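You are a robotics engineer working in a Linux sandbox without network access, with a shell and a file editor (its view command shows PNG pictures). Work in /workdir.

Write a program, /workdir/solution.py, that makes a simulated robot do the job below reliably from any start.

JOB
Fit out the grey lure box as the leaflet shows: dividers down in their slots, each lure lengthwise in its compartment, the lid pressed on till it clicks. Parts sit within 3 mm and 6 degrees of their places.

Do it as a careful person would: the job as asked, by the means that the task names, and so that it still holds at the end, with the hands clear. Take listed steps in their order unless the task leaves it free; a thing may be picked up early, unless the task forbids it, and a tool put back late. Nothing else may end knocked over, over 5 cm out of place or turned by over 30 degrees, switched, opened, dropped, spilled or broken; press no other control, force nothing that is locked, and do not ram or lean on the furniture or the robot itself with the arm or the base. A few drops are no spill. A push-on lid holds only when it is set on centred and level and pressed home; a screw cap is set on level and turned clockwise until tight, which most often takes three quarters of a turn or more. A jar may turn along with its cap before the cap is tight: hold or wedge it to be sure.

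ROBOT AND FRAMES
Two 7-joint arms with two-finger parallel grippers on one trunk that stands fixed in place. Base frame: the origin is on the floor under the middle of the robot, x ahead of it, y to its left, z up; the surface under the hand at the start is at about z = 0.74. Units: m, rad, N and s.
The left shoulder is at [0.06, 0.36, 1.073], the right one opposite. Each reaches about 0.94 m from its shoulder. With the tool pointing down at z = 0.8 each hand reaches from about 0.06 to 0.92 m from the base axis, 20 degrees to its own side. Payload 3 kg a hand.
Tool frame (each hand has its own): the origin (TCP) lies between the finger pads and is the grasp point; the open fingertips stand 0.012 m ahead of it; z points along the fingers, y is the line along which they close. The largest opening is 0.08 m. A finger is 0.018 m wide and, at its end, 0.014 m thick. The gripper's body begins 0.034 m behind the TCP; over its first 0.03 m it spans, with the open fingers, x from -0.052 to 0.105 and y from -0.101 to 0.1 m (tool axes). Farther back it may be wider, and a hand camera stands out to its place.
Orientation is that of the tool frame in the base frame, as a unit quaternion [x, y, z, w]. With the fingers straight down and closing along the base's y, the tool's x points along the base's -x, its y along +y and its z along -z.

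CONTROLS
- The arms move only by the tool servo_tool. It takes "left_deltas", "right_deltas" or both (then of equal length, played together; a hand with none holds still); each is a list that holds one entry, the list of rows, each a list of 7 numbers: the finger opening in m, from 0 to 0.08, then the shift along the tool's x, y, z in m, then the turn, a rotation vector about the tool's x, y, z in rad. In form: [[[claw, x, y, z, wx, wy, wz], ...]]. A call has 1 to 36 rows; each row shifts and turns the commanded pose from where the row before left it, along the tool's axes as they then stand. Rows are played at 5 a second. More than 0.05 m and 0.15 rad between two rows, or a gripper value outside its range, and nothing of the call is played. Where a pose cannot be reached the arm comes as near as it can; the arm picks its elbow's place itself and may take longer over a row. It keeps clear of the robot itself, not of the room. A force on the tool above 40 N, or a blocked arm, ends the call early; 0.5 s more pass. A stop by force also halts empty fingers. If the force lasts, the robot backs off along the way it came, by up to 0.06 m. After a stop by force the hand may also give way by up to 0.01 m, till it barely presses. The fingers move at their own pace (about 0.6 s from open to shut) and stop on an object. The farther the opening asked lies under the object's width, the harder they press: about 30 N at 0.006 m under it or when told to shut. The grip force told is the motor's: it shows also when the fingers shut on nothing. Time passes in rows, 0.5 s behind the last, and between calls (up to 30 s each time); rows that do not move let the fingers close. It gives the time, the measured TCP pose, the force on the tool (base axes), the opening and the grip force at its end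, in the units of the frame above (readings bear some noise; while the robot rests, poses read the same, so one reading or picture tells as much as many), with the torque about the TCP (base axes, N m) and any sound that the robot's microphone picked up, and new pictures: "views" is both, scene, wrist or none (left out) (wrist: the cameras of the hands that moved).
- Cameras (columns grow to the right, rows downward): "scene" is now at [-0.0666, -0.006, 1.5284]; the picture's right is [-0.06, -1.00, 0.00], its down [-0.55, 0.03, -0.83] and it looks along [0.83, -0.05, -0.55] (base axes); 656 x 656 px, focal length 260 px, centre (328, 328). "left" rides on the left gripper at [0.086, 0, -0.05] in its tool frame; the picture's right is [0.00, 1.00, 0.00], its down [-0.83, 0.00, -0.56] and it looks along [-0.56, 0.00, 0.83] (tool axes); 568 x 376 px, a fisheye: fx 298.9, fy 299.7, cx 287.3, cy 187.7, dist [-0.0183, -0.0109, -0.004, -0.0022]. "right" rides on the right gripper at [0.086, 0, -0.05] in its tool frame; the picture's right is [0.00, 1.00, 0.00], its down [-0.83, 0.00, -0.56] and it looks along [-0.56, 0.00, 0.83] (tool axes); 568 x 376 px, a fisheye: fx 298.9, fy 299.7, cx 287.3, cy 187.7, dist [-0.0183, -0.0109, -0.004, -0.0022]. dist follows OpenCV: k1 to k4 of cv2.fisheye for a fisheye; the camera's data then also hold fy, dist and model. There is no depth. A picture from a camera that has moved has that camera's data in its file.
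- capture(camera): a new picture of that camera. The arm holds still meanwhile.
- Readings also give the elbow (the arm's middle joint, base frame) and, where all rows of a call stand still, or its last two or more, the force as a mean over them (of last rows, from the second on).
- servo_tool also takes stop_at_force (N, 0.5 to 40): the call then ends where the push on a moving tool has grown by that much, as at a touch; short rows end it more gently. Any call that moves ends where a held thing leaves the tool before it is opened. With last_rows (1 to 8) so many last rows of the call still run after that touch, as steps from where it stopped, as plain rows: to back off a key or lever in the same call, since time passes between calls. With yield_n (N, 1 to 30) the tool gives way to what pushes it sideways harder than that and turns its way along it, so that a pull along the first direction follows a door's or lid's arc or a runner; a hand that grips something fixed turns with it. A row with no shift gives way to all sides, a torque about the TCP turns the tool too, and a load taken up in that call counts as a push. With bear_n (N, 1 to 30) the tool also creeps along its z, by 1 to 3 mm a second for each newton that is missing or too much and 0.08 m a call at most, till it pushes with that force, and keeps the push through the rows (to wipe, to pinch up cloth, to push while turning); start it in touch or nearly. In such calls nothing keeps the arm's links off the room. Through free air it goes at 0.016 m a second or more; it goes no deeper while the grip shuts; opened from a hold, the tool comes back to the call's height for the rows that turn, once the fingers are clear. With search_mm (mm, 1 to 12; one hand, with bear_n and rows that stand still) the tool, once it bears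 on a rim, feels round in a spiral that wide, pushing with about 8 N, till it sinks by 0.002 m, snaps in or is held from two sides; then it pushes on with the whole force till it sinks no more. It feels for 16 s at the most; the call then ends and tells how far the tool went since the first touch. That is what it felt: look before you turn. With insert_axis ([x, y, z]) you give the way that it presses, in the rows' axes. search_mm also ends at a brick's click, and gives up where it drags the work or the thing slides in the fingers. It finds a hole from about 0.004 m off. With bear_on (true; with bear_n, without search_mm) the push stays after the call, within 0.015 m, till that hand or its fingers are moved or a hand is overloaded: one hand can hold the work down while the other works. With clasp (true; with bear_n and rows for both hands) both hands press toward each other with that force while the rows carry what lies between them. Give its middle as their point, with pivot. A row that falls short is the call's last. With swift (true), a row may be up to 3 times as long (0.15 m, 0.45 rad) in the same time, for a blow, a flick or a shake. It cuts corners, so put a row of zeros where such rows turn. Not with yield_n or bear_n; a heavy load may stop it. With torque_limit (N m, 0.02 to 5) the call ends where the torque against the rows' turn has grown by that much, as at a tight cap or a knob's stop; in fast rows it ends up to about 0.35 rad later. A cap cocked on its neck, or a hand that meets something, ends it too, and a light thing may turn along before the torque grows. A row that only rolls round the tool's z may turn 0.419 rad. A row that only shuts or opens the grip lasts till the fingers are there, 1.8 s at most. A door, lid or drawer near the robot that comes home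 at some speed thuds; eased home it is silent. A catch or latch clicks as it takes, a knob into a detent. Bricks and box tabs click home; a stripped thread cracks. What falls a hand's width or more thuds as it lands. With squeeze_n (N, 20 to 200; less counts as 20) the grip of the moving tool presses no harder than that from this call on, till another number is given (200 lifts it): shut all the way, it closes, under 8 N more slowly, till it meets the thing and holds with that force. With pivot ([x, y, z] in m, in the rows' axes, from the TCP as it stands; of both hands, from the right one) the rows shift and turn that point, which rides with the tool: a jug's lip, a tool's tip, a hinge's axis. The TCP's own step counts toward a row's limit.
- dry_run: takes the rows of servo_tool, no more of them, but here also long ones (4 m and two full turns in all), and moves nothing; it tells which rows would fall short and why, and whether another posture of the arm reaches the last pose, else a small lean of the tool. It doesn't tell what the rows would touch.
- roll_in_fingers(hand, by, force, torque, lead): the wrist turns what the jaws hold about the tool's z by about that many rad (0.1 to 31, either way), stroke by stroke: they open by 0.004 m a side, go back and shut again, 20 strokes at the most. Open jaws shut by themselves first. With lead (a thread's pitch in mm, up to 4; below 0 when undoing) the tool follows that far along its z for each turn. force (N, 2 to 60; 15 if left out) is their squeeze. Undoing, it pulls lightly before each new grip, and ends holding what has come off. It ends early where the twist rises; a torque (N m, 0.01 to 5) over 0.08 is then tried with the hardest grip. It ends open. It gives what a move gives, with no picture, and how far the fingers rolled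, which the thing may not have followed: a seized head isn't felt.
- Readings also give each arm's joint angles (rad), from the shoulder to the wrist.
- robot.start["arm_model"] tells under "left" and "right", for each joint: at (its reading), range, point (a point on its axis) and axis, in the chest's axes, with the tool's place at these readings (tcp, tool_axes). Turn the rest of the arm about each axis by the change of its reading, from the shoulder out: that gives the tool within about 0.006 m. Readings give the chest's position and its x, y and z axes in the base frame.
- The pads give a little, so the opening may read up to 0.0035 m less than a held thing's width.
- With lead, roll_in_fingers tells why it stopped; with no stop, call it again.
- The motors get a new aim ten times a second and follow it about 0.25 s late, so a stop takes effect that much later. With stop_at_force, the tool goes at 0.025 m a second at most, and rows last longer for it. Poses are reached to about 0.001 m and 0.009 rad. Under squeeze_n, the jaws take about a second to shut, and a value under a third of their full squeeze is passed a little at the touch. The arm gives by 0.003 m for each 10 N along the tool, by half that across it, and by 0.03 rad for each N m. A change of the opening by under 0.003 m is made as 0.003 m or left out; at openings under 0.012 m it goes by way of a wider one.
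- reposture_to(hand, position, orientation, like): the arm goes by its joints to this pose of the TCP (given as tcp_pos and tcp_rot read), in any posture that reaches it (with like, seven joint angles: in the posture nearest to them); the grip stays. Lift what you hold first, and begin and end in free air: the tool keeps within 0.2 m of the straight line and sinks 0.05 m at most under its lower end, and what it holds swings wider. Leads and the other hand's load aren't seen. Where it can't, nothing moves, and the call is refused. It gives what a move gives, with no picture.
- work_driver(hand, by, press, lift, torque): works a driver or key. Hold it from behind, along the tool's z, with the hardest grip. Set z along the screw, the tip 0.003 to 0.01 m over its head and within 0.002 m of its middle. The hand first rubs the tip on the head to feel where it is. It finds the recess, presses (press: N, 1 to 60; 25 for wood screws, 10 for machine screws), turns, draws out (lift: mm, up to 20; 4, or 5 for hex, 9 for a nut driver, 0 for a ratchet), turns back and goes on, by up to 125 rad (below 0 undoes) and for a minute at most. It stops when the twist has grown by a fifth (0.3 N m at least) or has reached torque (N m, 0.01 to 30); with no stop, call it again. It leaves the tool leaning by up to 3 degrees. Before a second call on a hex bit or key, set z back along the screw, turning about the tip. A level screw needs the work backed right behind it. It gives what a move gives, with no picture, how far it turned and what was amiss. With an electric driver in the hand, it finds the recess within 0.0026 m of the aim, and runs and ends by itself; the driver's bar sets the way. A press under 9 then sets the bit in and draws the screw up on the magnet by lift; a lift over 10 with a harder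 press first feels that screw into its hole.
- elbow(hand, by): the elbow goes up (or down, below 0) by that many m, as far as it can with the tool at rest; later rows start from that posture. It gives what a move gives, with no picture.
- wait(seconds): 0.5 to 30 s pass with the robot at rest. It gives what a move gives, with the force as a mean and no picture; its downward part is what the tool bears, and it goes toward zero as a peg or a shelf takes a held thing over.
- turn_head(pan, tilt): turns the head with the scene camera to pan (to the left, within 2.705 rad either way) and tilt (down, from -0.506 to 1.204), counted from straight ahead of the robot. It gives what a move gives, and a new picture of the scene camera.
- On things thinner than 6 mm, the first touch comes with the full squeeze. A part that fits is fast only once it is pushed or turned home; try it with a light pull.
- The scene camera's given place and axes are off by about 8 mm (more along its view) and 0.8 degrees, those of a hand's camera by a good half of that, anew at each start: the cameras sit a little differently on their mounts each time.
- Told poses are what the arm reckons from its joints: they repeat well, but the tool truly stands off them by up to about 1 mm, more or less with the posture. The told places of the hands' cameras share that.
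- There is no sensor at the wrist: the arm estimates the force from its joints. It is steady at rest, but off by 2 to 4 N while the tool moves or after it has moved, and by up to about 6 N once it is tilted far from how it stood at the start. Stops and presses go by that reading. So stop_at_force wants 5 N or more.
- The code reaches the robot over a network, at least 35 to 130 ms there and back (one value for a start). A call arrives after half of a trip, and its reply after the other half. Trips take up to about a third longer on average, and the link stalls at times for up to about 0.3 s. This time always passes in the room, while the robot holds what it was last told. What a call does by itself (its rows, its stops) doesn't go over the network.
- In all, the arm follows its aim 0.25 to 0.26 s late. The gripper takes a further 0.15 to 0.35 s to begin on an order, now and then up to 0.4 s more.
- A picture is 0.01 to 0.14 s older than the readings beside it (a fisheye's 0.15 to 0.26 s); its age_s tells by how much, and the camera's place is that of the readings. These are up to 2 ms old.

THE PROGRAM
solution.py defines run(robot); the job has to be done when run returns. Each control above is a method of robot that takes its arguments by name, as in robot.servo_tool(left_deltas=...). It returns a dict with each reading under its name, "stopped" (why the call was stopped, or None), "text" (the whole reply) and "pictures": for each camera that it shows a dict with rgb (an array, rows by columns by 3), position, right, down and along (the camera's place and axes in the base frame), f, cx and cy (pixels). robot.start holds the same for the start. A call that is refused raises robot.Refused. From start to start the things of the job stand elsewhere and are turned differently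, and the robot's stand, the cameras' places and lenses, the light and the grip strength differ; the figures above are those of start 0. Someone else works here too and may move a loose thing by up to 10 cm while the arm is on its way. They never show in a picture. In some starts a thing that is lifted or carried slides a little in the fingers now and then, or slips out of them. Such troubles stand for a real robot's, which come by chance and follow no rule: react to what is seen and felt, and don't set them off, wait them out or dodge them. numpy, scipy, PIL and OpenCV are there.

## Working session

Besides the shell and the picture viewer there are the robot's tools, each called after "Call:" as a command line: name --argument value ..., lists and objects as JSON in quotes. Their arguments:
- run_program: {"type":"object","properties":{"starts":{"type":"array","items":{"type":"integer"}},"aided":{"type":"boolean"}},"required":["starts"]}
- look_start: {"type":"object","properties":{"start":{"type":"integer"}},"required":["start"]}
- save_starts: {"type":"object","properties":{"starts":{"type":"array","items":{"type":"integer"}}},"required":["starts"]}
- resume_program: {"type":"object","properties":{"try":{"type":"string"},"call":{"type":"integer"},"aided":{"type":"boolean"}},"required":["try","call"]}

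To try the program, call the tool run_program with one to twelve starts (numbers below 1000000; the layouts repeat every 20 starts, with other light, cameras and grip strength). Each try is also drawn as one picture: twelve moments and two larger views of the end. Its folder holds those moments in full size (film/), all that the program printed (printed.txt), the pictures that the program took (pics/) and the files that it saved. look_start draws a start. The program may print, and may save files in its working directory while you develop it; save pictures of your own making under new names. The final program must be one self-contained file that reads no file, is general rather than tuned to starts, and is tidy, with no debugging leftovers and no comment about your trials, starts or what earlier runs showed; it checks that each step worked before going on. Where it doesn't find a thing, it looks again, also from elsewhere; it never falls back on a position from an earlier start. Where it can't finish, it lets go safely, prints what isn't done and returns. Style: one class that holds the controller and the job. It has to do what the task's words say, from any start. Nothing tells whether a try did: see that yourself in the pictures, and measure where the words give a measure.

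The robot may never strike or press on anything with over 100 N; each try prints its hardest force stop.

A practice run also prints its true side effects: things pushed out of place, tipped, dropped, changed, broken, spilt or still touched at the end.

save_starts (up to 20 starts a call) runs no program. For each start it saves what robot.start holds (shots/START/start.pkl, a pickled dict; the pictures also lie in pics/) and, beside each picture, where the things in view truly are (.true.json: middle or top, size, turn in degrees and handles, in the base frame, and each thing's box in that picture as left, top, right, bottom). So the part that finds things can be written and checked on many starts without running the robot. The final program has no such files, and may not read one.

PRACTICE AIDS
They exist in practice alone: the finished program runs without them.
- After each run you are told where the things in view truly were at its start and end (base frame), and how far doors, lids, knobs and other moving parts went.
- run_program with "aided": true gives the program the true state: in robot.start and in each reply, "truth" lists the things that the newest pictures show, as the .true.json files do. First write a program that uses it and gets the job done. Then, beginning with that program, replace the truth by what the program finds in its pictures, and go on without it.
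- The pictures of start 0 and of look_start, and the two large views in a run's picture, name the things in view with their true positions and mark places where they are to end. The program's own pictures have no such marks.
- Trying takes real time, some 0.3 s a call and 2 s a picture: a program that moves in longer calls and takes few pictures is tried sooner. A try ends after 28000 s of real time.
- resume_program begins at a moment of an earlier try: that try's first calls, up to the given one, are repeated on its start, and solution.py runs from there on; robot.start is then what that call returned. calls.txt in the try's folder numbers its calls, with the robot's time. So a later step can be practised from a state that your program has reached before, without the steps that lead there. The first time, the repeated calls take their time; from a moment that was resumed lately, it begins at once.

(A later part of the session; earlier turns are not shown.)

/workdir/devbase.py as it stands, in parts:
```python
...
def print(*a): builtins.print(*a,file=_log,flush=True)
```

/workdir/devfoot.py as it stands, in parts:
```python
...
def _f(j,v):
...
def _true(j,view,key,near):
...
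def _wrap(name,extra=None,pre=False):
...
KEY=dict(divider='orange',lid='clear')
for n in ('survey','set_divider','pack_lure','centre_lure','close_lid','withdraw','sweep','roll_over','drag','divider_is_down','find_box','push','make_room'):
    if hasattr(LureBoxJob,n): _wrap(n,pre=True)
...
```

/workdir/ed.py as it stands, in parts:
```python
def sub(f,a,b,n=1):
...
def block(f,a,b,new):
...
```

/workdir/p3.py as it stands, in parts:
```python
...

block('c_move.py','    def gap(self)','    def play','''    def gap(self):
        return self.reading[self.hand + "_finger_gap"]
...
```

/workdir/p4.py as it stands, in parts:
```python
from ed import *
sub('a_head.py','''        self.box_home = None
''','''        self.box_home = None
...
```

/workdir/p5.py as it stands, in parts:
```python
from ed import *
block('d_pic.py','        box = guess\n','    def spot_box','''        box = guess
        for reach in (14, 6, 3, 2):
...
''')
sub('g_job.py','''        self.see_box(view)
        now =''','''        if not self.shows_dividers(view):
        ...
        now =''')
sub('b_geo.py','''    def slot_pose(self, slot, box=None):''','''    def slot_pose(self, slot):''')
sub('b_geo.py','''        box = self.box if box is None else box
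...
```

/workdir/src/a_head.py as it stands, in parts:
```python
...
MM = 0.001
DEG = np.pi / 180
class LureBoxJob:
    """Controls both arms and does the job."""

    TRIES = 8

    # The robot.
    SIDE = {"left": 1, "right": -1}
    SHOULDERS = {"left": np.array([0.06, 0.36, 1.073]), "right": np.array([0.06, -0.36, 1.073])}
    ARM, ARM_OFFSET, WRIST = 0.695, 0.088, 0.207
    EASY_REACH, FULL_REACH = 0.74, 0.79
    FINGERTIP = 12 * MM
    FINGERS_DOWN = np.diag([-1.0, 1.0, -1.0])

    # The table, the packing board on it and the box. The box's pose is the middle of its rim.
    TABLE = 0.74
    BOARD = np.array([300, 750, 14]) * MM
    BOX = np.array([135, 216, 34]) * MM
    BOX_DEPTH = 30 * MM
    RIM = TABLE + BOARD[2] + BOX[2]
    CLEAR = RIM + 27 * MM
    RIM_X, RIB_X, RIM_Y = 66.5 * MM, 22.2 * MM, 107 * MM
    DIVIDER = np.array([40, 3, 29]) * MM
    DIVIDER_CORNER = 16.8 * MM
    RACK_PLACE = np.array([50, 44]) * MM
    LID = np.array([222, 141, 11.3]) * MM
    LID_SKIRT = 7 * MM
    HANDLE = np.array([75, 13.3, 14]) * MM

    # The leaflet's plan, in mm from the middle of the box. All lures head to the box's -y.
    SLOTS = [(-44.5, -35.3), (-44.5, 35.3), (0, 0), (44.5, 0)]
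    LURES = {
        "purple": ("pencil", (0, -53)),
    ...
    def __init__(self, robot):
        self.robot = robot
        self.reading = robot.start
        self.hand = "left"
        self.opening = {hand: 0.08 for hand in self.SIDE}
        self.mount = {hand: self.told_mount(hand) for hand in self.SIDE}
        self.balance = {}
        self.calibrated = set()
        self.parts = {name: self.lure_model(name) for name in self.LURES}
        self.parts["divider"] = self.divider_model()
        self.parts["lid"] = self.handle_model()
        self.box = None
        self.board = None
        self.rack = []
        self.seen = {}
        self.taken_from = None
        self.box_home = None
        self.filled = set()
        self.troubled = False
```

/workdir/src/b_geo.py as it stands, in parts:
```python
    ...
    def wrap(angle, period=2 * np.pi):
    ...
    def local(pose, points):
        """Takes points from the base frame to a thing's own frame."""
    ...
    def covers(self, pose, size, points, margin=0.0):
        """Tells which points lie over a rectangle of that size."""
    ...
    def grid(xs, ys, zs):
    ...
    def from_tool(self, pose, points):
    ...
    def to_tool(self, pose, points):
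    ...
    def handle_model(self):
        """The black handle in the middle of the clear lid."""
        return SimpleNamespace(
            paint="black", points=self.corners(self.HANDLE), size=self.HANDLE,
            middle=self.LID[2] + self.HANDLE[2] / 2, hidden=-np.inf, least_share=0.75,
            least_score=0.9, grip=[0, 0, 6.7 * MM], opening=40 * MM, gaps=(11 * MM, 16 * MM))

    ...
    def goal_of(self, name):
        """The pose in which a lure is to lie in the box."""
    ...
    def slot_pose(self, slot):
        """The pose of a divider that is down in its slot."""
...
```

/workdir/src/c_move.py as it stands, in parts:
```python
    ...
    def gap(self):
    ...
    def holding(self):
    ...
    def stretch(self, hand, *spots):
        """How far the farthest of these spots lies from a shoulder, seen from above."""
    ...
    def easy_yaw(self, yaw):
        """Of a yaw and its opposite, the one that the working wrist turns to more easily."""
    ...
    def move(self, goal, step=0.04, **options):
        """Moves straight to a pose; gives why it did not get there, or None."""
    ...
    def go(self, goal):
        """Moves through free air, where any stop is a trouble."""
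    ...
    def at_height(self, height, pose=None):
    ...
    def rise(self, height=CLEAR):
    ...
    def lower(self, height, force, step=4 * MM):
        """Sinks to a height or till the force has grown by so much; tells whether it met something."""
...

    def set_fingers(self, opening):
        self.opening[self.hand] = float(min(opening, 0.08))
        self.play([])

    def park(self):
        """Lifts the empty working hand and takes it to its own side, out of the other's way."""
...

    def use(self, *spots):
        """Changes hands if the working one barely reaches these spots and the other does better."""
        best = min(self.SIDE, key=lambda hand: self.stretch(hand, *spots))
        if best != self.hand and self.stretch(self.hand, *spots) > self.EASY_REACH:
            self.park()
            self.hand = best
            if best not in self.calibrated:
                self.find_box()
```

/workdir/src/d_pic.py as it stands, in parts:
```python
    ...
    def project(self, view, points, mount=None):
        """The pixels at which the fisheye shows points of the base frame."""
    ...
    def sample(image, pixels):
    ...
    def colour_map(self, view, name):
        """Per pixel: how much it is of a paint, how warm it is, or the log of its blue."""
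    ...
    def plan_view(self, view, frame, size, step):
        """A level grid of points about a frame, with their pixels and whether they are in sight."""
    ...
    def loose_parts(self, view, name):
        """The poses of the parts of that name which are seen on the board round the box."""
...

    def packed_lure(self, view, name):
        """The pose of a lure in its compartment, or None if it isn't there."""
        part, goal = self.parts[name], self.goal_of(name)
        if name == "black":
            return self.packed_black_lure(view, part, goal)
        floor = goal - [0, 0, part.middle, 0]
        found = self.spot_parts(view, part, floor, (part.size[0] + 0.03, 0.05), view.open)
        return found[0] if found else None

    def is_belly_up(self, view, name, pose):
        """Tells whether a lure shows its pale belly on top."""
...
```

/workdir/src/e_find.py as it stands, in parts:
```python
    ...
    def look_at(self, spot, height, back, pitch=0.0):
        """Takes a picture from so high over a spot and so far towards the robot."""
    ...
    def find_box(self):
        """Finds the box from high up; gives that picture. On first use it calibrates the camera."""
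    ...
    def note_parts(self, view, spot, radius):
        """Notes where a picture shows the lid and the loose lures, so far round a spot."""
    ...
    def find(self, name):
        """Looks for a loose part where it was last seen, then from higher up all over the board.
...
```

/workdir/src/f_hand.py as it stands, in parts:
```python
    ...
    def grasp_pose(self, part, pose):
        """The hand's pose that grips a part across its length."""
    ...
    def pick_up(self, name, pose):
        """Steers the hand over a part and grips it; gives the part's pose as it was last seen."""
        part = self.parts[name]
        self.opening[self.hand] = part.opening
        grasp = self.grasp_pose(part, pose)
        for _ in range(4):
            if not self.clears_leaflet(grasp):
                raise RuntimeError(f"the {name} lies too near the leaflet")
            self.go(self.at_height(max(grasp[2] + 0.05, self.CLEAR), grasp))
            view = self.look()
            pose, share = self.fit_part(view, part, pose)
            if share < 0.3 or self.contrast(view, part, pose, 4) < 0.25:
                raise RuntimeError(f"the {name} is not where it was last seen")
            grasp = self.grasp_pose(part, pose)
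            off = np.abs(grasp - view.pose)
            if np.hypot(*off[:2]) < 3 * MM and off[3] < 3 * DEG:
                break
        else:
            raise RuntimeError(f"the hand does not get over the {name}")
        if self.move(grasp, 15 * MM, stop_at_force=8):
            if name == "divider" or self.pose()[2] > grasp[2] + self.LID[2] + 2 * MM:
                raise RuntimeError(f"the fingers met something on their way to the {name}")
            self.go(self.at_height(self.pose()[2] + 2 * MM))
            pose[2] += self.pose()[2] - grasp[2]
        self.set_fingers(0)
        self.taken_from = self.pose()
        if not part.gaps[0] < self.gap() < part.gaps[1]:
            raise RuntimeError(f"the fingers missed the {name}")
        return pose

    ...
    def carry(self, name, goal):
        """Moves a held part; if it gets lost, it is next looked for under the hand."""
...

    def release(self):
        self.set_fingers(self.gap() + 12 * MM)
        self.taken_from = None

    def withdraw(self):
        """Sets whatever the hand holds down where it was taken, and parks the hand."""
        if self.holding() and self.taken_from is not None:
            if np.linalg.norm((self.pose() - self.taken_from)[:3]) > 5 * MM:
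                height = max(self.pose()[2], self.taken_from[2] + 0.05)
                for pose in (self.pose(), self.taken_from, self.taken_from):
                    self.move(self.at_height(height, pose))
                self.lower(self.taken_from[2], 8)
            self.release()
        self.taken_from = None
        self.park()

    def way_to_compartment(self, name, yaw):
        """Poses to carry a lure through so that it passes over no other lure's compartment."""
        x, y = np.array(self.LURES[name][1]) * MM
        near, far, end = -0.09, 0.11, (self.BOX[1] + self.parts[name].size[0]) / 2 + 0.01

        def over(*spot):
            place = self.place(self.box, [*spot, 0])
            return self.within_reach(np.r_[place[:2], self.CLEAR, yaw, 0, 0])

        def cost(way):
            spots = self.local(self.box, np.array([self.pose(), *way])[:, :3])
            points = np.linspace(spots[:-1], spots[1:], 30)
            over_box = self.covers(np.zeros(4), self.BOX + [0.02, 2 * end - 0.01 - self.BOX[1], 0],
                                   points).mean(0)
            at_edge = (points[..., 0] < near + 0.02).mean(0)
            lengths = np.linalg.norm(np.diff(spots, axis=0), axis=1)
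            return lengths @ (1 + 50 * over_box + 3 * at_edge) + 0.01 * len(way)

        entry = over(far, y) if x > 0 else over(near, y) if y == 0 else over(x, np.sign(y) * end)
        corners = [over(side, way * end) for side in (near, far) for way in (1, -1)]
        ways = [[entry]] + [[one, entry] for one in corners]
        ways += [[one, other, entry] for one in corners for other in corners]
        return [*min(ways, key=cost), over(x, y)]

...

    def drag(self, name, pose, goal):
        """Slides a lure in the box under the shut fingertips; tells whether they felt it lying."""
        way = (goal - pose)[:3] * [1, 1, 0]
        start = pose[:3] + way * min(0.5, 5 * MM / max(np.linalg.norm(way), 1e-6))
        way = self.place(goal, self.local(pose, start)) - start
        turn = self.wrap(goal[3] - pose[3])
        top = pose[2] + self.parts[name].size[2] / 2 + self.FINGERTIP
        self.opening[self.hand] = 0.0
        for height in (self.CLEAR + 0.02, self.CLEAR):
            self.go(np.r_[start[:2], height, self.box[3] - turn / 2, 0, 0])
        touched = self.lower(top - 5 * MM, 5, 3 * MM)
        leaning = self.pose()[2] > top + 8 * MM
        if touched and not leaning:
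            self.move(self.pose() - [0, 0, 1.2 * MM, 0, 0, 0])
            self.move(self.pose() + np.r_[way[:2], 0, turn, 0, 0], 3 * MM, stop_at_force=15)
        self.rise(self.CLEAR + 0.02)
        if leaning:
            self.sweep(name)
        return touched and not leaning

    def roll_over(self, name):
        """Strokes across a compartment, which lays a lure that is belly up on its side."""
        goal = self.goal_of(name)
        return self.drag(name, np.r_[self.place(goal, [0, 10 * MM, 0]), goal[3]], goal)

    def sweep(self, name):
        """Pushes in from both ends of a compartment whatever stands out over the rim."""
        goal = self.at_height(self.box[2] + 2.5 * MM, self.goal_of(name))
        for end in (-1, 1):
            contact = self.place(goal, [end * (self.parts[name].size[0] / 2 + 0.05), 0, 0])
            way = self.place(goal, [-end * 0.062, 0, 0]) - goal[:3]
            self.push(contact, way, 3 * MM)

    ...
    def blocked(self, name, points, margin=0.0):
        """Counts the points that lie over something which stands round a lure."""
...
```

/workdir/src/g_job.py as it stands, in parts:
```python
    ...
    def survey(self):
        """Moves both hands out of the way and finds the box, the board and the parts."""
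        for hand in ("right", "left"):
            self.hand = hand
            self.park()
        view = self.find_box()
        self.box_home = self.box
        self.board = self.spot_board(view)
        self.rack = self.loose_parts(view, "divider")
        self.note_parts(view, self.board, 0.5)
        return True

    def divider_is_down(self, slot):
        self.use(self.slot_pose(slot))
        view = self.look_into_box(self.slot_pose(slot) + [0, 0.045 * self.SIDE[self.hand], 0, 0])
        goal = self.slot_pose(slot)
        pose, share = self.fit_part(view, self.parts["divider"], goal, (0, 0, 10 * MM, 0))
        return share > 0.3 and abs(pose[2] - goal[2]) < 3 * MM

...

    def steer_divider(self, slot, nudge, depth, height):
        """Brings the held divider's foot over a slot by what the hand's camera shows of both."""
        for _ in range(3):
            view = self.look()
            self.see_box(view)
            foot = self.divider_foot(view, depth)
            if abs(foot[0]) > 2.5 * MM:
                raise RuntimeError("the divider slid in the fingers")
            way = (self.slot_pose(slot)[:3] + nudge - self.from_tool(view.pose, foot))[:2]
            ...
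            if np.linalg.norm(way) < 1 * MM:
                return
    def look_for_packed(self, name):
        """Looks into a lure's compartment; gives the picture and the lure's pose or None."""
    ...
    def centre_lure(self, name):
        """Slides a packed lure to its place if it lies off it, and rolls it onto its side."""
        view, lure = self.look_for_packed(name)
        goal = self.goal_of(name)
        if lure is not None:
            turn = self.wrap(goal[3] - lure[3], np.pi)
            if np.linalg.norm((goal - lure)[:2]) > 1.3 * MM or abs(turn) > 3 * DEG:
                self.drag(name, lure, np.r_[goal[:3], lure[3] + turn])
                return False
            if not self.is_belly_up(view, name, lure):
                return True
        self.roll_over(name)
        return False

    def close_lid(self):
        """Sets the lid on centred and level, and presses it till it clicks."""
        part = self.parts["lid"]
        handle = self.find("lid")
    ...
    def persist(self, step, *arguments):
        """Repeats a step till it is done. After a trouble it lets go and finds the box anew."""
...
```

```bash
cd /workdir && cat > p6.py <<'E'
from ed import *
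sub('b_geo.py','grip=[0, 0, 6.7 * MM], opening=40 * MM','grip=[0, 0, 6 * MM], opening=40 * MM')
sub('c_move.py','''    def set_fingers(''','''    def touch_down(self, goal, clearance):
        """Sinks to about a pose till the fingertips touch, and eases off so that they can close."""
        if not self.move(self.at_height(goal[2] + 3 * MM, goal), 15 * MM, stop_at_force=8):
            self.lower(goal[2] - 8 * MM, 6, 1.5 * MM)
        self.go(self.at_height(self.pose()[2] + clearance))

    def set_fingers(''')
block('c_move.py','    def use(',None,'''    def change_to(self, hand):
        if hand != self.hand:
            self.park()
            self.hand = hand
        if hand not in self.calibrated:
            self.find_box()

    def use(self, *spots):
        """Changes hands if the working one barely reaches these spots and the other does better."""
        if self.stretch(self.hand, *spots) > self.EASY_REACH:
            self.change_to(min(self.SIDE, key=lambda hand: self.stretch(hand, *spots)))

''')
block('f_hand.py','        if self.move(grasp, 15 * MM, stop_at_force=8):','        self.set_fingers(0)','''        if name == "divider":
            self.move(grasp, 15 * MM, stop_at_force=8)
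        else:
            self.touch_down(grasp, 1 * MM)
        if self.pose()[2] > grasp[2] + (2 * MM if name == "divider" else 14 * MM):
            raise RuntimeError(f"the fingers met something on their way to the {name}")
        pose[2] += (self.pose()[2] - grasp[2]) * (name != "divider")
''')
sub('f_hand.py','        self.taken_from = self.pose()\n','        self.taken_from[self.hand] = self.pose()\n')
block('f_hand.py','    def release(','    def way_to_comp','''    def release(self):
        self.set_fingers(self.gap() + 12 * MM)

    def withdraw(self):
        """Sets whatever a hand holds down where it was taken, and parks both hands."""
        for hand in (self.OTHER[self.hand], self.hand):
            self.hand = hand
            if self.holding() and hand in self.taken_from:
                place = self.taken_from[hand]
                if np.linalg.norm((self.pose() - place)[:3]) > 5 * MM:
                    height = max(self.pose()[2], place[2] + 0.05)
                    for pose in (self.pose(), place, place):
                        self.move(self.at_height(height, pose))
                    self.lower(place[2], 8)
                self.release()
            self.park()

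''')
sub('a_head.py','self.taken_from = None','self.taken_from = {}')
sub('a_head.py','''    SHOULDERS''','''    OTHER = {"left": "right", "right": "left"}
    SHOULDERS''')
sub('a_head.py','''        self.filled = set()
''','''        self.filled = set()
        self.divider_out = False
''')
sub('a_head.py','RACK_PLACE = np.array([50, 44]) * MM','RACK_PLACE = np.array([50, 42, 3]) * MM')
# drag gives the felt height
block('f_hand.py','    def drag(','    def sweep(','''    def drag(self, name, pose, goal):
        """Slides a lure in the box under the shut fingertips.

        Gives how much higher than a lure on its side they felt it, or None if it lay not there.
        """
        way = (goal - pose)[:3] * [1, 1, 0]
        start = pose[:3] + way * min(0.5, 5 * MM / max(np.linalg.norm(way), 1e-6))
        way = self.place(goal, self.local(pose, start)) - start
        turn = self.wrap(goal[3] - pose[3])
        top = pose[2] + self.parts[name].size[2] / 2 + self.FINGERTIP
        self.opening[self.hand] = 0.0
        for height in (self.CLEAR + 0.02, self.CLEAR):
            self.go(np.r_[start[:2], height, self.box[3] - turn / 2, 0, 0])
        touched = self.lower(top - 6 * MM, 5, 3 * MM)
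        higher = self.pose()[2] - top
        lying = touched and higher < 8 * MM
        if lying:
            self.move(self.pose() - [0, 0, 1.2 * MM, 0, 0, 0])
            self.move(self.pose() + np.r_[way[:2], 0, turn, 0, 0], 3 * MM, stop_at_force=15)
        self.rise(self.CLEAR + 0.02)
        if touched and not lying:
            self.sweep(name)
        return higher if lying else None

    def roll_over(self, name, belly_up=True):
        """Strokes across a compartment to lay a lure on its side; tells whether it felt one."""
        goal = self.goal_of(name)
        start = self.place(goal, [0, 10 * MM if belly_up else -10 * MM, 0])
        return self.drag(name, np.r_[start, goal[3]], goal) is not None

''')
block('g_job.py','        view, lure = self.look_for_packed(name)\n','    def close_lid','''        view, lure = self.look_for_packed(name)
        goal = self.goal_of(name)
        belly_up = lure is None or self.is_belly_up(view, name, lure)
        higher = None
        if lure is not None:
            turn = self.wrap(goal[3] - lure[3], np.pi)
            if np.linalg.norm((goal - lure)[:2]) > 1.3 * MM or abs(turn) > 3 * DEG:
                higher = self.drag(name, lure, np.r_[goal[:3], lure[3] + turn])
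            elif not belly_up:
                return True
        if belly_up or higher is not None and higher > 3.5 * MM:
            self.roll_over(name, belly_up)
        return False

''')
sub('g_job.py','''        self.rack = self.loose_parts(view, "divider")
''','''        self.rack = sorted(self.loose_parts(view, "divider"),
                           key=lambda pose: np.linalg.norm((pose - self.box)[:2]))
''')
block('g_job.py','        return share > 0.3 and abs(pose[2] - goal[2])','    def steer_divider','''        if share > 0.3 and abs(pose[2] - goal[2]) < 3 * MM:
            self.filled.add(slot)
            self.divider_out = False
        return slot in self.filled

    def set_divider(self, slot):
        """Takes a divider, steers its foot over a slot and feels it down."""
        if self.divider_out and self.divider_is_down(slot):
            return True
        stray = self.find_stray() if self.divider_out else None
        depth = self.take_from_rack(slot) if stray is None else self.take_stray(*stray)
        if depth is None:
            return False
        height = self.RIM + depth + 10 * MM
        self.carry("divider", self.at_height(max(height, self.pose()[2])))
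        self.carry("divider", np.r_[self.slot_pose(slot)[:2], height, self.box[3], 0, 0])
        for nudge in self.grid([0, 1, -1], [0, 0.8, -0.8], [0]) * MM:
            self.steer_divider(slot, nudge, depth, height - 4 * MM)
            seat = self.box[2] - self.BOX_DEPTH + depth
            self.lower(seat - 5 * MM, 6)
            if seat + 2.5 * MM < self.pose()[2] < seat + self.BOX_DEPTH - 6 * MM:
                self.lower(seat - 5 * MM, 15, 2 * MM)
            if self.pose()[2] < seat + 2.5 * MM:
                self.release()
                self.seen["divider"] = self.slot_pose(slot)
                self.rise()
                return self.divider_is_down(slot)
            self.carry("divider", self.at_height(height))
        raise RuntimeError("the divider does not enter its slot")

    def take_from_rack(self, slot):
        """Grips the divider nearest to the box; gives how far its foot lies ahead of the TCP."""
        if self.rack:
            self.seen["divider"] = self.rack[min(len(self.filled), len(self.rack) - 1)]
        self.divider_out = True
        divider = self.find("divider")
        self.use(divider, self.slot_pose(slot))
        divider = self.pick_up("divider", divider)
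        return self.pose()[2] - divider[2] + self.DIVIDER[2] / 2

''')
sub('d_pic.py','''    def packed_lure(''','''    def stray_divider(self, view, spot):
        """The pose and size, seen from above, of a divider that is neither racked nor in its slot.

        Its longer side lies along x, and the rounded corners of its foot at -y.
        """
        field = view.open.copy()
        for pose in self.loose_parts(view, "divider") + [*map(self.slot_pose, self.filled)]:
            pixels = self.project(view, self.place(pose, self.corners(self.DIVIDER + 4 * MM)))
            cv2.fillConvexPoly(field, cv2.convexHull(np.rint(pixels).astype(np.int32)), 0)
        step, height = 0.4 * MM, self.board[2] + self.DIVIDER[1]
        points, pixels, _ = self.plan_view(view, np.r_[spot[:2], height, 0], (0.3, 0.4), step)
        mask = self.sample(self.colour_map(view, "orange") * field, pixels) > 0.3
        mask = cv2.morphologyEx(mask.astype(np.uint8), cv2.MORPH_OPEN, np.ones((5, 5), np.uint8))
        _, labels, stats, _ = cv2.connectedComponentsWithStats(mask)
        areas = np.r_[0, stats[1:, cv2.CC_STAT_AREA]] * step ** 2
        if areas.max() < 100 * MM ** 2:
            return None
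        patch = points[labels == areas.argmax()]
        middle, size, turn = cv2.minAreaRect((patch[:, :2] / MM).astype(np.float32))
        pose = np.r_[np.array(middle) * MM, height, (turn + 90 * (size[0] < size[1])) * DEG]
        x, y = self.local(pose, patch)[:, :2].T
        sharpness = [sum((side * x + end * y).max() for side in (1, -1)) for end in (1, -1)]
        pose[3] += np.pi * np.argmax(sharpness)
        return pose, np.sort(size)[::-1] * MM

    def packed_lure(''')
E
python3 p6.py
cat > src/f_stray.py <<'E'

    # ------------------------------------------------------------------ a divider that has fallen
    # It is first laid flat in a free place. From there one hand takes it by its edges and holds it
    # up, and the other takes it by its faces as it would from the rack.

    def find_stray(self):
        """Looks for a fallen divider round where it was last seen; gives its pose and size or None."""
        spot = self.at_height(self.board[2], self.seen["divider"])
        for height, back in ((0.24, 0.05), (0.14, 0.02), (0.14, 0.02)):
            self.use(spot)
            view = self.look_at(spot, height, back, 12 * DEG)
            self.note_parts(view, spot, 0.15)
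            stray = self.stray_divider(view, spot)
            if stray is None:
                return None
            spot = self.seen["divider"] = stray[0]
        return stray

    def edge_grip(self, pose, size):
        """Where the fingertips have room to grip a fallen divider, and how wide it is there."""
        corners = self.place(pose, self.corners(np.r_[size, 0]))
        racked = [place for place in self.rack if self.covers(place, self.RACK_PLACE, pose[:3], 8 * MM)]
        spot, floor = pose[:3], self.board[2]
        if self.covers(self.box, self.BOX, spot):
            x, y, _ = self.local(self.box, spot)
            channel = np.clip(np.round(x / self.CHANNEL), -1, 1) * self.CHANNEL
            spot = self.place(self.box, [channel + np.clip(x - channel, -5 * MM, 5 * MM), y, 0])
            yaws, floor = [self.box[3]], self.box[2] - self.BOX_DEPTH
        elif racked:
            pitch = self.RACK_PLACE[1]
            beside = (spot[1] - racked[0][1]) % pitch
            spot = spot + [0, np.clip(beside, 19 * MM, pitch - 19 * MM) - beside, 0]
            yaws, floor = [self.board[3] + np.pi / 2], floor + self.RACK_PLACE[2] + 3 * MM
        else:
            yaws = [pose[3] + np.pi / 2, pose[3]]
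        grips = []
        for yaw in yaws:
            grip = np.r_[spot[:2], floor + self.FINGERTIP, self.easy_yaw(yaw), 0, 0]
            width = np.ptp(self.to_tool(grip, corners)[:, 1])
            tips = self.grid([-0.01, 0, 0.01], np.linspace(-1, 1, 9) * (width / 2 + 0.022), [0])
            grips.append((self.blocked("divider", self.from_tool(grip, tips)), grip, width))
        return min(grips, key=lambda grip: grip[0])[1:]

    def free_place(self, start):
        """A place on the board where a hand can lay a divider down and grip it from any side."""
        span = np.linspace(-0.042, 0.042, 7)
        room = self.grid(span, span, [0])
        places = self.place(self.board, self.grid(np.arange(-0.1, 0.04, 0.01), np.arange(-0.33, 0.34, 0.01), [0]))
        places = [place for place in places if not self.blocked("divider", place + room)]
        if not places:
            raise RuntimeError("there is no free place for the fallen divider")
        return min(places, key=lambda place: min(self.stretch(hand, start, place) for hand in self.SIDE)
                   + 0.3 * np.linalg.norm(place[:2] - start[:2]))

    def take_stray(self, pose, size):
        """Takes a fallen divider on; gives how far its foot lies ahead of the TCP once it is held."""
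        if self.OTHER[self.hand] not in self.calibrated:
            self.change_to(self.OTHER[self.hand])
            return None
        place = self.free_place(pose)
        self.use(pose, place)
        grip, width = self.edge_grip(pose, size)
        flat = (np.abs(size - self.DIVIDER[[0, 2]]).max() < 2.5 * MM
                and grip[2] == self.board[2] + self.FINGERTIP)
        self.opening[self.hand] = width + 12 * MM
        for height in (self.CLEAR + 0.02, self.CLEAR):
            self.go(self.at_height(height, grip))
        self.touch_down(grip, 0.5 * MM)
        self.set_fingers(0)
        self.taken_from[self.hand] = self.pose()
        if not self.holding() or self.gap() > width + 3 * MM:
            raise RuntimeError("the fingers missed the fallen divider")
        self.carry("divider", self.at_height(self.CLEAR + 0.025))
        if flat and abs(self.wrap(grip[3] - pose[3] - np.pi / 2)) < 5 * DEG:
            return self.hand_over()
        # Turned so far, a divider whose foot pointed the wrong way is next gripped the right way.
        down = np.r_[place[:2], self.board[2] + self.FINGERTIP + 2 * MM, -135 * DEG * self.SIDE[self.hand], 0, 0]
        self.carry("divider", self.at_height(self.pose()[2], down))
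        self.move(down, 15 * MM, stop_at_force=5)
        self.release()
        self.seen["divider"] = np.r_[place, 0]
        self.rise(self.pose()[2] + 8 * MM)
        self.go(np.r_[self.from_tool(self.pose(), [0, 0.02, 0]), self.pose()[3:]])
        self.rise(self.CLEAR + 0.02)
        return None

    def hand_over(self):
        """Passes a divider, held by its edges with its foot to the camera, to the other hand's faces."""
        giver, taker, side = self.hand, self.OTHER[self.hand], self.SIDE[self.hand]
        part = self.parts["divider"]
        offer = np.r_[self.place(self.box, [0, 0.1 * side, 0.12]), -90 * DEG * side, -75 * DEG, 0]
        self.carry("divider", np.r_[self.pose()[:2], offer[2:4], 0, 0])
        self.carry("divider", offer)
        middle = self.from_tool(self.pose(), [0, 0, self.FINGERTIP - 1 * MM])
        take = np.r_[middle, 0, 0, 37 * DEG * side]
        take[:3] = self.from_tool(take, [0, 0, -part.grip[2]])
        ahead = np.r_[self.from_tool(take, [0, 0, -0.06]), take[3:]]
        self.hand = taker
        self.opening[taker] = 26 * MM
        self.go(ahead - [0, 0.1 * side, 0, 0, 0, 0])
        for _ in range(2):
            self.go(ahead)
        if self.move(take, 10 * MM, stop_at_force=8):
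            raise RuntimeError("the hands met in passing the divider")
        self.set_fingers(0)
        if not part.gaps[0] < self.gap() < part.gaps[1]:
            self.set_fingers(26 * MM)
            self.go(ahead)
            raise RuntimeError("the fingers missed the divider in the other hand")
        self.taken_from[taker] = self.grasp_pose(part, self.rack[0])
        self.hand = giver
        self.release()
        self.go(np.r_[self.from_tool(offer, [0, 0, -0.08]), offer[3:]])
        self.go(np.r_[offer[0], offer[1] + 0.2 * side, offer[2] + 0.05, offer[3], 0, 0])
        self.park()
        self.hand = taker
        self.carry("divider", np.r_[take[:3], 0, 0, 0])
        return part.grip[2] + self.DIVIDER[2] / 2
E
python3 - <<'E'
from ed import *
sub('a_head.py','''    RIM_X, RIB_X''','''    CHANNEL = 44.5 * MM
    RIM_X, RIB_X''')
s=open('/workdir/devfoot.py').read()
s=s.replace("'withdraw','sweep'","'hand_over','take_stray','withdraw','sweep'")
s+='''
_wrap('stray_divider',lambda j,a,r:'' if r is None else _true(j,a[0],'orange',r[0][:3])); _wrap('edge_grip'); _wrap('free_place'); _wrap('touch_down',lambda j,a,r:'at %s'%_f(j,j.pose()))
'''
open('/workdir/devfoot.py','w').write(s)
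E
cat > x5.py <<'E'

def run(robot):
    j=LureBoxJob(robot); j.persist(j.survey)
    s=int(round(j.box[0]*40))*7+int(round(j.box[1]*20))
    rng=np.random.default_rng(int(j.mount['left'][0]*1e7)%100000)
    j.TRIES=6
    for k,slot in enumerate(j.SLOTS[:N_DROPS]):
        depth=j.take_from_rack(slot); h=j.RIM+depth+0.01
        j.go(j.at_height(h)); a=j.pose(); b=np.r_[j.slot_pose(slot)[:2],h,0,0,0]
        u=rng.uniform(-0.1,1.1); p=a+(b-a)*np.clip(u,0,1); p[:2]+=rng.normal(size=2)*0.003
        if FIXED: p[:2]=j.box[:2]+FIXED
        j.go(p); j.set_fingers(0.02); j.seen['divider']=np.r_[p[:3],0]; j.troubled=True
        print('drop',k,round(u,2),(p[:2]-j.box[:2])*1000)
        ok=j.persist(j.set_divider,slot); print('  ->',ok,j.reading['time_s'])
        if not ok: break
    j.withdraw()
N_DROPS=1; FIXED=[0.06,-0.29]
E
./dev.sh x5.py
```

```text
(no output)
```

Call:
run_program --starts '[2]' --aided true

```text
start 2: the program ran to its end; ended at 90 s after 64 calls; force stops 0; side effects: none; picture: runs/032_start2/film.png
truly, at the start (base frame, m): orange divider middle [0.408, -0.165, 0.771], turned -90.0 degrees; orange divider middle [0.408, -0.207, 0.771], turned -90.0 degrees; orange divider middle [0.408, -0.249, 0.771], turned -90.0 degrees; orange divider middle [0.408, -0.291, 0.771], turned -90.0 degrees; green minnow lure middle [0.53, -0.195, 0.762], turned -75.0 degrees; blue minnow lure middle [0.605, 0.06, 0.762], turned -75.0 degrees; pink popper lure middle [0.475, -0.195, 0.763], turned -88.0 degrees; purple pencil lure middle [0.605, -0.07, 0.762], turned -75.0 degrees; red crankbait lure middle [0.475, -0.305, 0.763], turned -81.0 degrees; yellow crankbait lure middle [0.625, 0.17, 0.763], turned -81.0 degrees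; black crankbait lure middle [0.585, -0.195, 0.763], turned -81.0 degrees; clear lid middle [0.466, 0.24, 0.767], turned -14.0 degrees; lure box leaflet middle [0.819, 0.022, 0.873], turned -88.0 degrees; grey lure box middle [0.475, 0.0, 0.771], turned -90.0 degrees; lure packing board middle [0.52, 0.0, 0.753], turned -90.0 degrees
truly, at the end (base frame, m): orange divider middle [0.533, -0.291, 0.768], turned -90.0 degrees; orange divider middle [0.43, -0.035, 0.772], turned -90.0 degrees; orange divider middle [0.408, -0.249, 0.771], turned -90.0 degrees; orange divider middle [0.408, -0.291, 0.771], turned -90.0 degrees; green minnow lure middle [0.53, -0.195, 0.762], turned -76.0 degrees; blue minnow lure middle [0.605, 0.06, 0.762], turned -76.0 degrees; pink popper lure middle [0.475, -0.195, 0.763], turned -88.0 degrees; purple pencil lure middle [0.605, -0.07, 0.762], turned -75.0 degrees; red crankbait lure middle [0.475, -0.305, 0.763], turned -81.0 degrees; yellow crankbait lure middle [0.625, 0.17, 0.763], turned -81.0 degrees; black crankbait lure middle [0.585, -0.195, 0.763], turned -81.0 degrees; clear lid middle [0.466, 0.24, 0.767], turned -14.0 degrees
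drop 0 1.08 [  60. -290.]
  -> True 83.5
```

```bash
cd /workdir && wc -l src/*.py && cat dev.sh && cat src/a_head.py src/b_geo.py src/c_move.py
```

```text
  106 src/a_head.py
   89 src/b_geo.py
  104 src/c_move.py
  412 src/d_pic.py
   83 src/e_find.py
  233 src/f_hand.py
  118 src/f_stray.py
  215 src/g_job.py
 1360 total
#!/bin/bash
cd /workdir; cat src/[a-z]_*.py devfoot.py $1 > solution.py; python3 -c "import ast;ast.parse(open('solution.py').read())"
"""Fits out the grey lure box as its leaflet shows: dividers, then lures, then the lid.

Lengths are in m and angles in rad. The pose of a hand is (x, y, z, yaw, pitch, roll), with all
angles zero for fingers that point down and close along y. The pose of a thing is (x, y, z, yaw).
"""
from types import SimpleNamespace

import cv2
import numpy as np
from scipy.ndimage import gaussian_filter1d
from scipy.optimize import least_squares
from scipy.spatial.transform import Rotation

MM = 0.001
DEG = np.pi / 180


class LureBoxJob:
    """Controls both arms and does the job."""

    TRIES = 8

    # The robot.
    SIDE = {"left": 1, "right": -1}
    OTHER = {"left": "right", "right": "left"}
    SHOULDERS = {"left": np.array([0.06, 0.36, 1.073]), "right": np.array([0.06, -0.36, 1.073])}
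    ARM, ARM_OFFSET, WRIST = 0.695, 0.088, 0.207
    EASY_REACH, FULL_REACH = 0.74, 0.79
    FINGERTIP = 12 * MM
    FINGERS_DOWN = np.diag([-1.0, 1.0, -1.0])

    # The table, the packing board on it and the box. The box's pose is the middle of its rim.
    TABLE = 0.74
    BOARD = np.array([300, 750, 14]) * MM
    BOX = np.array([135, 216, 34]) * MM
    BOX_DEPTH = 30 * MM
    RIM = TABLE + BOARD[2] + BOX[2]
    CLEAR = RIM + 27 * MM
    CHANNEL = 44.5 * MM
    RIM_X, RIB_X, RIM_Y = 66.5 * MM, 22.2 * MM, 107 * MM
    DIVIDER = np.array([40, 3, 29]) * MM
    DIVIDER_CORNER = 16.8 * MM
    RACK_PLACE = np.array([50, 42, 3]) * MM
    LID = np.array([222, 141, 11.3]) * MM
    LID_SKIRT = 7 * MM
    HANDLE = np.array([75, 13.3, 14]) * MM

    # The leaflet's plan, in mm from the middle of the box. All lures head to the box's -y.
    SLOTS = [(-44.5, -35.3), (-44.5, 35.3), (0, 0), (44.5, 0)]
    LURES = {
        "purple": ("pencil", (0, -53)),
        "blue": ("minnow", (44.5, -53)),
        "black": ("crankbait", (-44.5, -70.7)),
        "green": ("minnow", (44.5, 53)),
        "pink": ("popper", (0, 53)),
        "red": ("crankbait", (-44.5, 70.7)),
        "yellow": ("crankbait", (-44.5, 0)),
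    }

    # Lures on their side, in mm: the height, where to grip, how far tailward of its place to let
    # go (a falling lure runs on headward), and the half widths from tail to head.
    SHAPES = {
        "minnow": (16, 10, 4, {-42.5: 2, -34: 4.3, -24: 6.7, -14: 8.6, -4: 9.8, 6: 10.4, 16: 10.5,
                               26: 9.6, 34: 7.6, 39: 5, 43.5: 2}),
        "popper": (19, 10, 4, {-43.5: 1.5, -33.5: 4.8, -23.5: 7.3, -13.5: 9.1, -3.5: 10.2,
                               6.5: 10.5, 16.5: 10.4, 31.5: 10.1, 44.5: 10}),
        "pencil": (17, 5, 3, {-44: 2.5, -38: 5.5, -30: 8, -18: 9.2, 2: 9.4, 17: 8.6, 30: 6.9,
                              40: 4.3, 46.5: 1.5}),
        "crankbait": (18, 6, 1, {-27: 1.5, -19: 5.5, -9: 9.3, 1: 11.5, 8: 12, 16: 10.8, 22: 8,
                                 26.5: 3.5}),
    }
    CRANKBAIT_EYE = np.array([21.5, 2.5, 6]) * MM

    # Paints: hue and its spread in degrees, the least and the full saturation.
    PAINTS = {
        "green": (117, 35, 0.10, 0.50),
        "blue": (221, 20, 0.12, 0.60),
        "purple": (266, 20, 0.10, 0.55),
        "pink": (333, 19, 0.10, 0.45),
        "red": (1, 11, 0.20, 0.70),
        "yellow": (48, 11, 0.28, 0.68),
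        "orange": (23, 10, 0.55, 0.80),
        "eye": (50, 14, 0.12, 0.30),
    }

    def __init__(self, robot):
        self.robot = robot
        self.reading = robot.start
        self.hand = "left"
        self.opening = {hand: 0.08 for hand in self.SIDE}
        self.mount = {hand: self.told_mount(hand) for hand in self.SIDE}
        self.balance = {}
        self.calibrated = set()
        self.parts = {name: self.lure_model(name) for name in self.LURES}
        self.parts["divider"] = self.divider_model()
        self.parts["lid"] = self.handle_model()
        self.box = None
        self.board = None
        self.rack = []
        self.seen = {}
        self.taken_from = {}
        self.box_home = None
        self.filled = set()
        self.divider_out = False
        self.troubled = False

    # ------------------------------------------------------------------ geometry

    @staticmethod
    def wrap(angle, period=2 * np.pi):
        return (angle + period / 2) % period - period / 2

    @staticmethod
    def place(pose, points):
        """Takes points from a thing's own frame to the base frame."""
        cos, sin = np.cos(pose[3]), np.sin(pose[3])
        return np.asarray(points) @ [[cos, sin, 0], [-sin, cos, 0], [0, 0, 1]] + pose[:3]

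    @staticmethod
    def local(pose, points):
        """Takes points from the base frame to a thing's own frame."""
        cos, sin = np.cos(pose[3]), np.sin(pose[3])
        return (np.asarray(points) - pose[:3]) @ [[cos, -sin, 0], [sin, cos, 0], [0, 0, 1]]

    def covers(self, pose, size, points, margin=0.0):
        """Tells which points lie over a rectangle of that size."""
        return (np.abs(self.local(pose, points)[..., :2]) < np.asarray(size[:2]) / 2 + margin).all(-1)

    @staticmethod
    def grid(xs, ys, zs):
        return np.stack(np.meshgrid(xs, ys, zs, indexing="ij"), -1).reshape(-1, 3)

    def corners(self, size):
        return self.grid(*([-half, half] for half in size / 2))

    def axes(self, pose):
        return Rotation.from_euler("ZYX", pose[3:]).as_matrix() @ self.FINGERS_DOWN

    def from_tool(self, pose, points):
        return np.asarray(points) @ self.axes(pose).T + pose[:3]

    def to_tool(self, pose, points):
        return (np.asarray(points) - pose[:3]) @ self.axes(pose)

    # A part's model holds: its paint, points that span its outline, its size, the height of its
    # middle over what it lies on, the height under which it is hidden, the least share of its
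    # outline and the least score that a picture must show, the point to grip it at, the opening to
    # come with, and the range of the gap between fingers that hold it.

    def lure_model(self, name):
        """The painted part of a lure's body, head along +x, without its pale belly at -y."""
        height, grip, lead, widths = self.SHAPES[self.LURES[name][0]]
        along, half = np.array(list(widths.items()), float).T
        turn = np.linspace(-2.5, 2.5, 21)
        points = np.stack([np.outer(along, np.ones_like(turn)), np.outer(half, np.cos(turn)),
                           np.outer(half, np.sin(turn)) * height / 2 / half.max()], -1)
        size = np.array([np.ptp(along), 2 * half.max(), height]) * MM
        return SimpleNamespace(
            paint=name, points=points.reshape(-1, 3) * MM, size=size, middle=size[2] / 2,
            hidden=-np.inf, least_share=0.3, least_score=0.9 if name == "black" else 0.75,
            grip=[grip * MM, 0, self.FINGERTIP + MM - size[2] / 2], opening=36 * MM,
            gaps=(12 * MM, 27 * MM), lead=lead * MM)

    def divider_model(self):
        """A divider as it stands in the rack, whose rails hide its foot."""
        return SimpleNamespace(
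            paint="orange", points=self.corners(self.DIVIDER), size=self.DIVIDER, middle=17.5 * MM,
            hidden=-4.5 * MM, least_share=0.3, least_score=0.9,
            grip=[0, 0, 11.5 * MM], opening=20 * MM, gaps=(1 * MM, 4 * MM))

    def handle_model(self):
        """The black handle in the middle of the clear lid."""
        return SimpleNamespace(
            paint="black", points=self.corners(self.HANDLE), size=self.HANDLE,
            middle=self.LID[2] + self.HANDLE[2] / 2, hidden=-np.inf, least_share=0.75,
            least_score=0.9, grip=[0, 0, 6 * MM], opening=40 * MM, gaps=(11 * MM, 16 * MM))

    def over_box(self, name, margin=0.0):
        """Tells whether a part was last seen in or over the box."""
        return name in self.seen and self.covers(self.box, self.BOX, self.seen[name][:3], margin)

    def on_lid(self, pose):
        return "lid" in self.seen and self.covers(self.seen["lid"], self.LID, pose[:3], -3 * MM)

    def goal_of(self, name):
        """The pose in which a lure is to lie in the box."""
        height = self.parts[name].middle - self.BOX_DEPTH
        spot = self.place(self.box, [*np.array(self.LURES[name][1]) * MM, height])
        return np.r_[spot, self.box[3] - np.pi / 2]

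    def slot_pose(self, slot):
        """The pose of a divider that is down in its slot."""
        height = self.DIVIDER[2] / 2 - self.BOX_DEPTH
        return np.r_[self.place(self.box, [*np.array(slot) * MM, height]), self.box[3]]

    # ------------------------------------------------------------------ moving

    def pose(self, hand=None):
        hand = hand or self.hand
        axes = Rotation.from_quat(self.reading[hand + "_tcp_rot"]).as_matrix() @ self.FINGERS_DOWN
        return np.r_[self.reading[hand + "_tcp_pos"], Rotation.from_matrix(axes).as_euler("ZYX")]

    def gap(self):
        return self.reading[self.hand + "_finger_gap"]

    def holding(self):
        return self.opening[self.hand] == 0 and self.gap() > 0.8 * MM

    def clicked(self):
        return "snap" in self.reading["text"]

    def stretch(self, hand, *spots):
        """How far the farthest of these spots lies from a shoulder, seen from above."""
        return max(np.linalg.norm(spot[:2] - self.SHOULDERS[hand][:2]) for spot in spots)

    def within_reach(self, pose):
        """The pose, drawn level towards the shoulder if the arm would else be at full stretch."""
        way = self.from_tool(pose, [0, 0, -self.WRIST]) - self.SHOULDERS[self.hand]
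        reach = np.sqrt(self.ARM ** 2 - way[2] ** 2) + self.ARM_OFFSET
        return pose - np.r_[way[:2] * max(1 - reach / np.linalg.norm(way[:2]), 0), np.zeros(4)]

    def easy_yaw(self, yaw):
        """Of a yaw and its opposite, the one that the working wrist turns to more easily."""
        middle = -30 * DEG * self.SIDE[self.hand]
        return middle + self.wrap(yaw - middle, np.pi)

    def play(self, steps, **options):
        """Plays steps of the working hand and one that stands still; gives why it stopped, or None."""
        rows = [[self.opening[self.hand], *map(float, step)] for step in [*steps, np.zeros(6)]]
        for first in range(0, len(rows), 36):
            deltas = {self.hand + "_deltas": [rows[first:first + 36]]}
            self.reading = self.robot.servo_tool(**deltas, **options)
            if self.reading["stopped"]:
                break
        return self.reading["stopped"]

    def move(self, goal, step=0.04, **options):
        """Moves straight to a pose; gives why it did not get there, or None."""
        way = goal - self.pose()
        count = int(max(np.linalg.norm(way[:3]) / step, np.abs(way[3:]).sum() / 0.14)) + 1
        poses = np.linspace(self.pose(), goal, count + 1)
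        turns = Rotation.from_matrix([self.axes(pose) for pose in poses])
        shifts = [self.to_tool(start, end[:3]) for start, end in zip(poses, poses[1:])]
        stop = self.play(np.c_[shifts, (turns[:-1].inv() * turns[1:]).as_rotvec()], **options)
        miss = np.abs(goal - self.pose())
        if not stop and (miss[:3].max() > 10 * MM or miss[3:].max() > 4 * DEG):
            return "the arm fell short"
        return stop

    def go(self, goal):
        """Moves through free air, where any stop is a trouble."""
        stop = self.move(goal)
        if stop:
            raise RuntimeError(stop)

    def at_height(self, height, pose=None):
        pose = self.pose() if pose is None else pose
        return np.r_[pose[:2], height, pose[3:]]

    def rise(self, height=CLEAR):
        if self.pose()[2] < height - 2 * MM:
            self.go(self.at_height(height))

    def lower(self, height, force, step=4 * MM):
        """Sinks to a height or till the force has grown by so much; tells whether it met something."""
        return bool(self.move(self.at_height(height), step, stop_at_force=force))

    def touch_down(self, goal, clearance):
        """Sinks to about a pose till the fingertips touch, and eases off so that they can close."""
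        if not self.move(self.at_height(goal[2] + 3 * MM, goal), 15 * MM, stop_at_force=8):
            self.lower(goal[2] - 8 * MM, 6, 1.5 * MM)
        self.go(self.at_height(self.pose()[2] + clearance))

    def set_fingers(self, opening):
        self.opening[self.hand] = float(min(opening, 0.08))
        self.play([])

    def park(self):
        """Lifts the empty working hand and takes it to its own side, out of the other's way."""
        place = [0.4, 0.5 * self.SIDE[self.hand], 1.02]
        stop = self.move(self.at_height(max(self.pose()[2], self.CLEAR + 0.08)))
        self.opening[self.hand] = 0.08
        if stop or self.move(np.r_[place, 0, 0, 0]):
            self.reading = self.robot.reposture_to(hand=self.hand, position=place,
                                                   orientation=[0, 1, 0, 0])
            self.go(np.r_[place, 0, 0, 0])

    def change_to(self, hand):
        if hand != self.hand:
            self.park()
            self.hand = hand
        if hand not in self.calibrated:
            self.find_box()

    def use(self, *spots):
        """Changes hands if the working one barely reaches these spots and the other does better."""
        if self.stretch(self.hand, *spots) > self.EASY_REACH:
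            self.change_to(min(self.SIDE, key=lambda hand: self.stretch(hand, *spots)))
```

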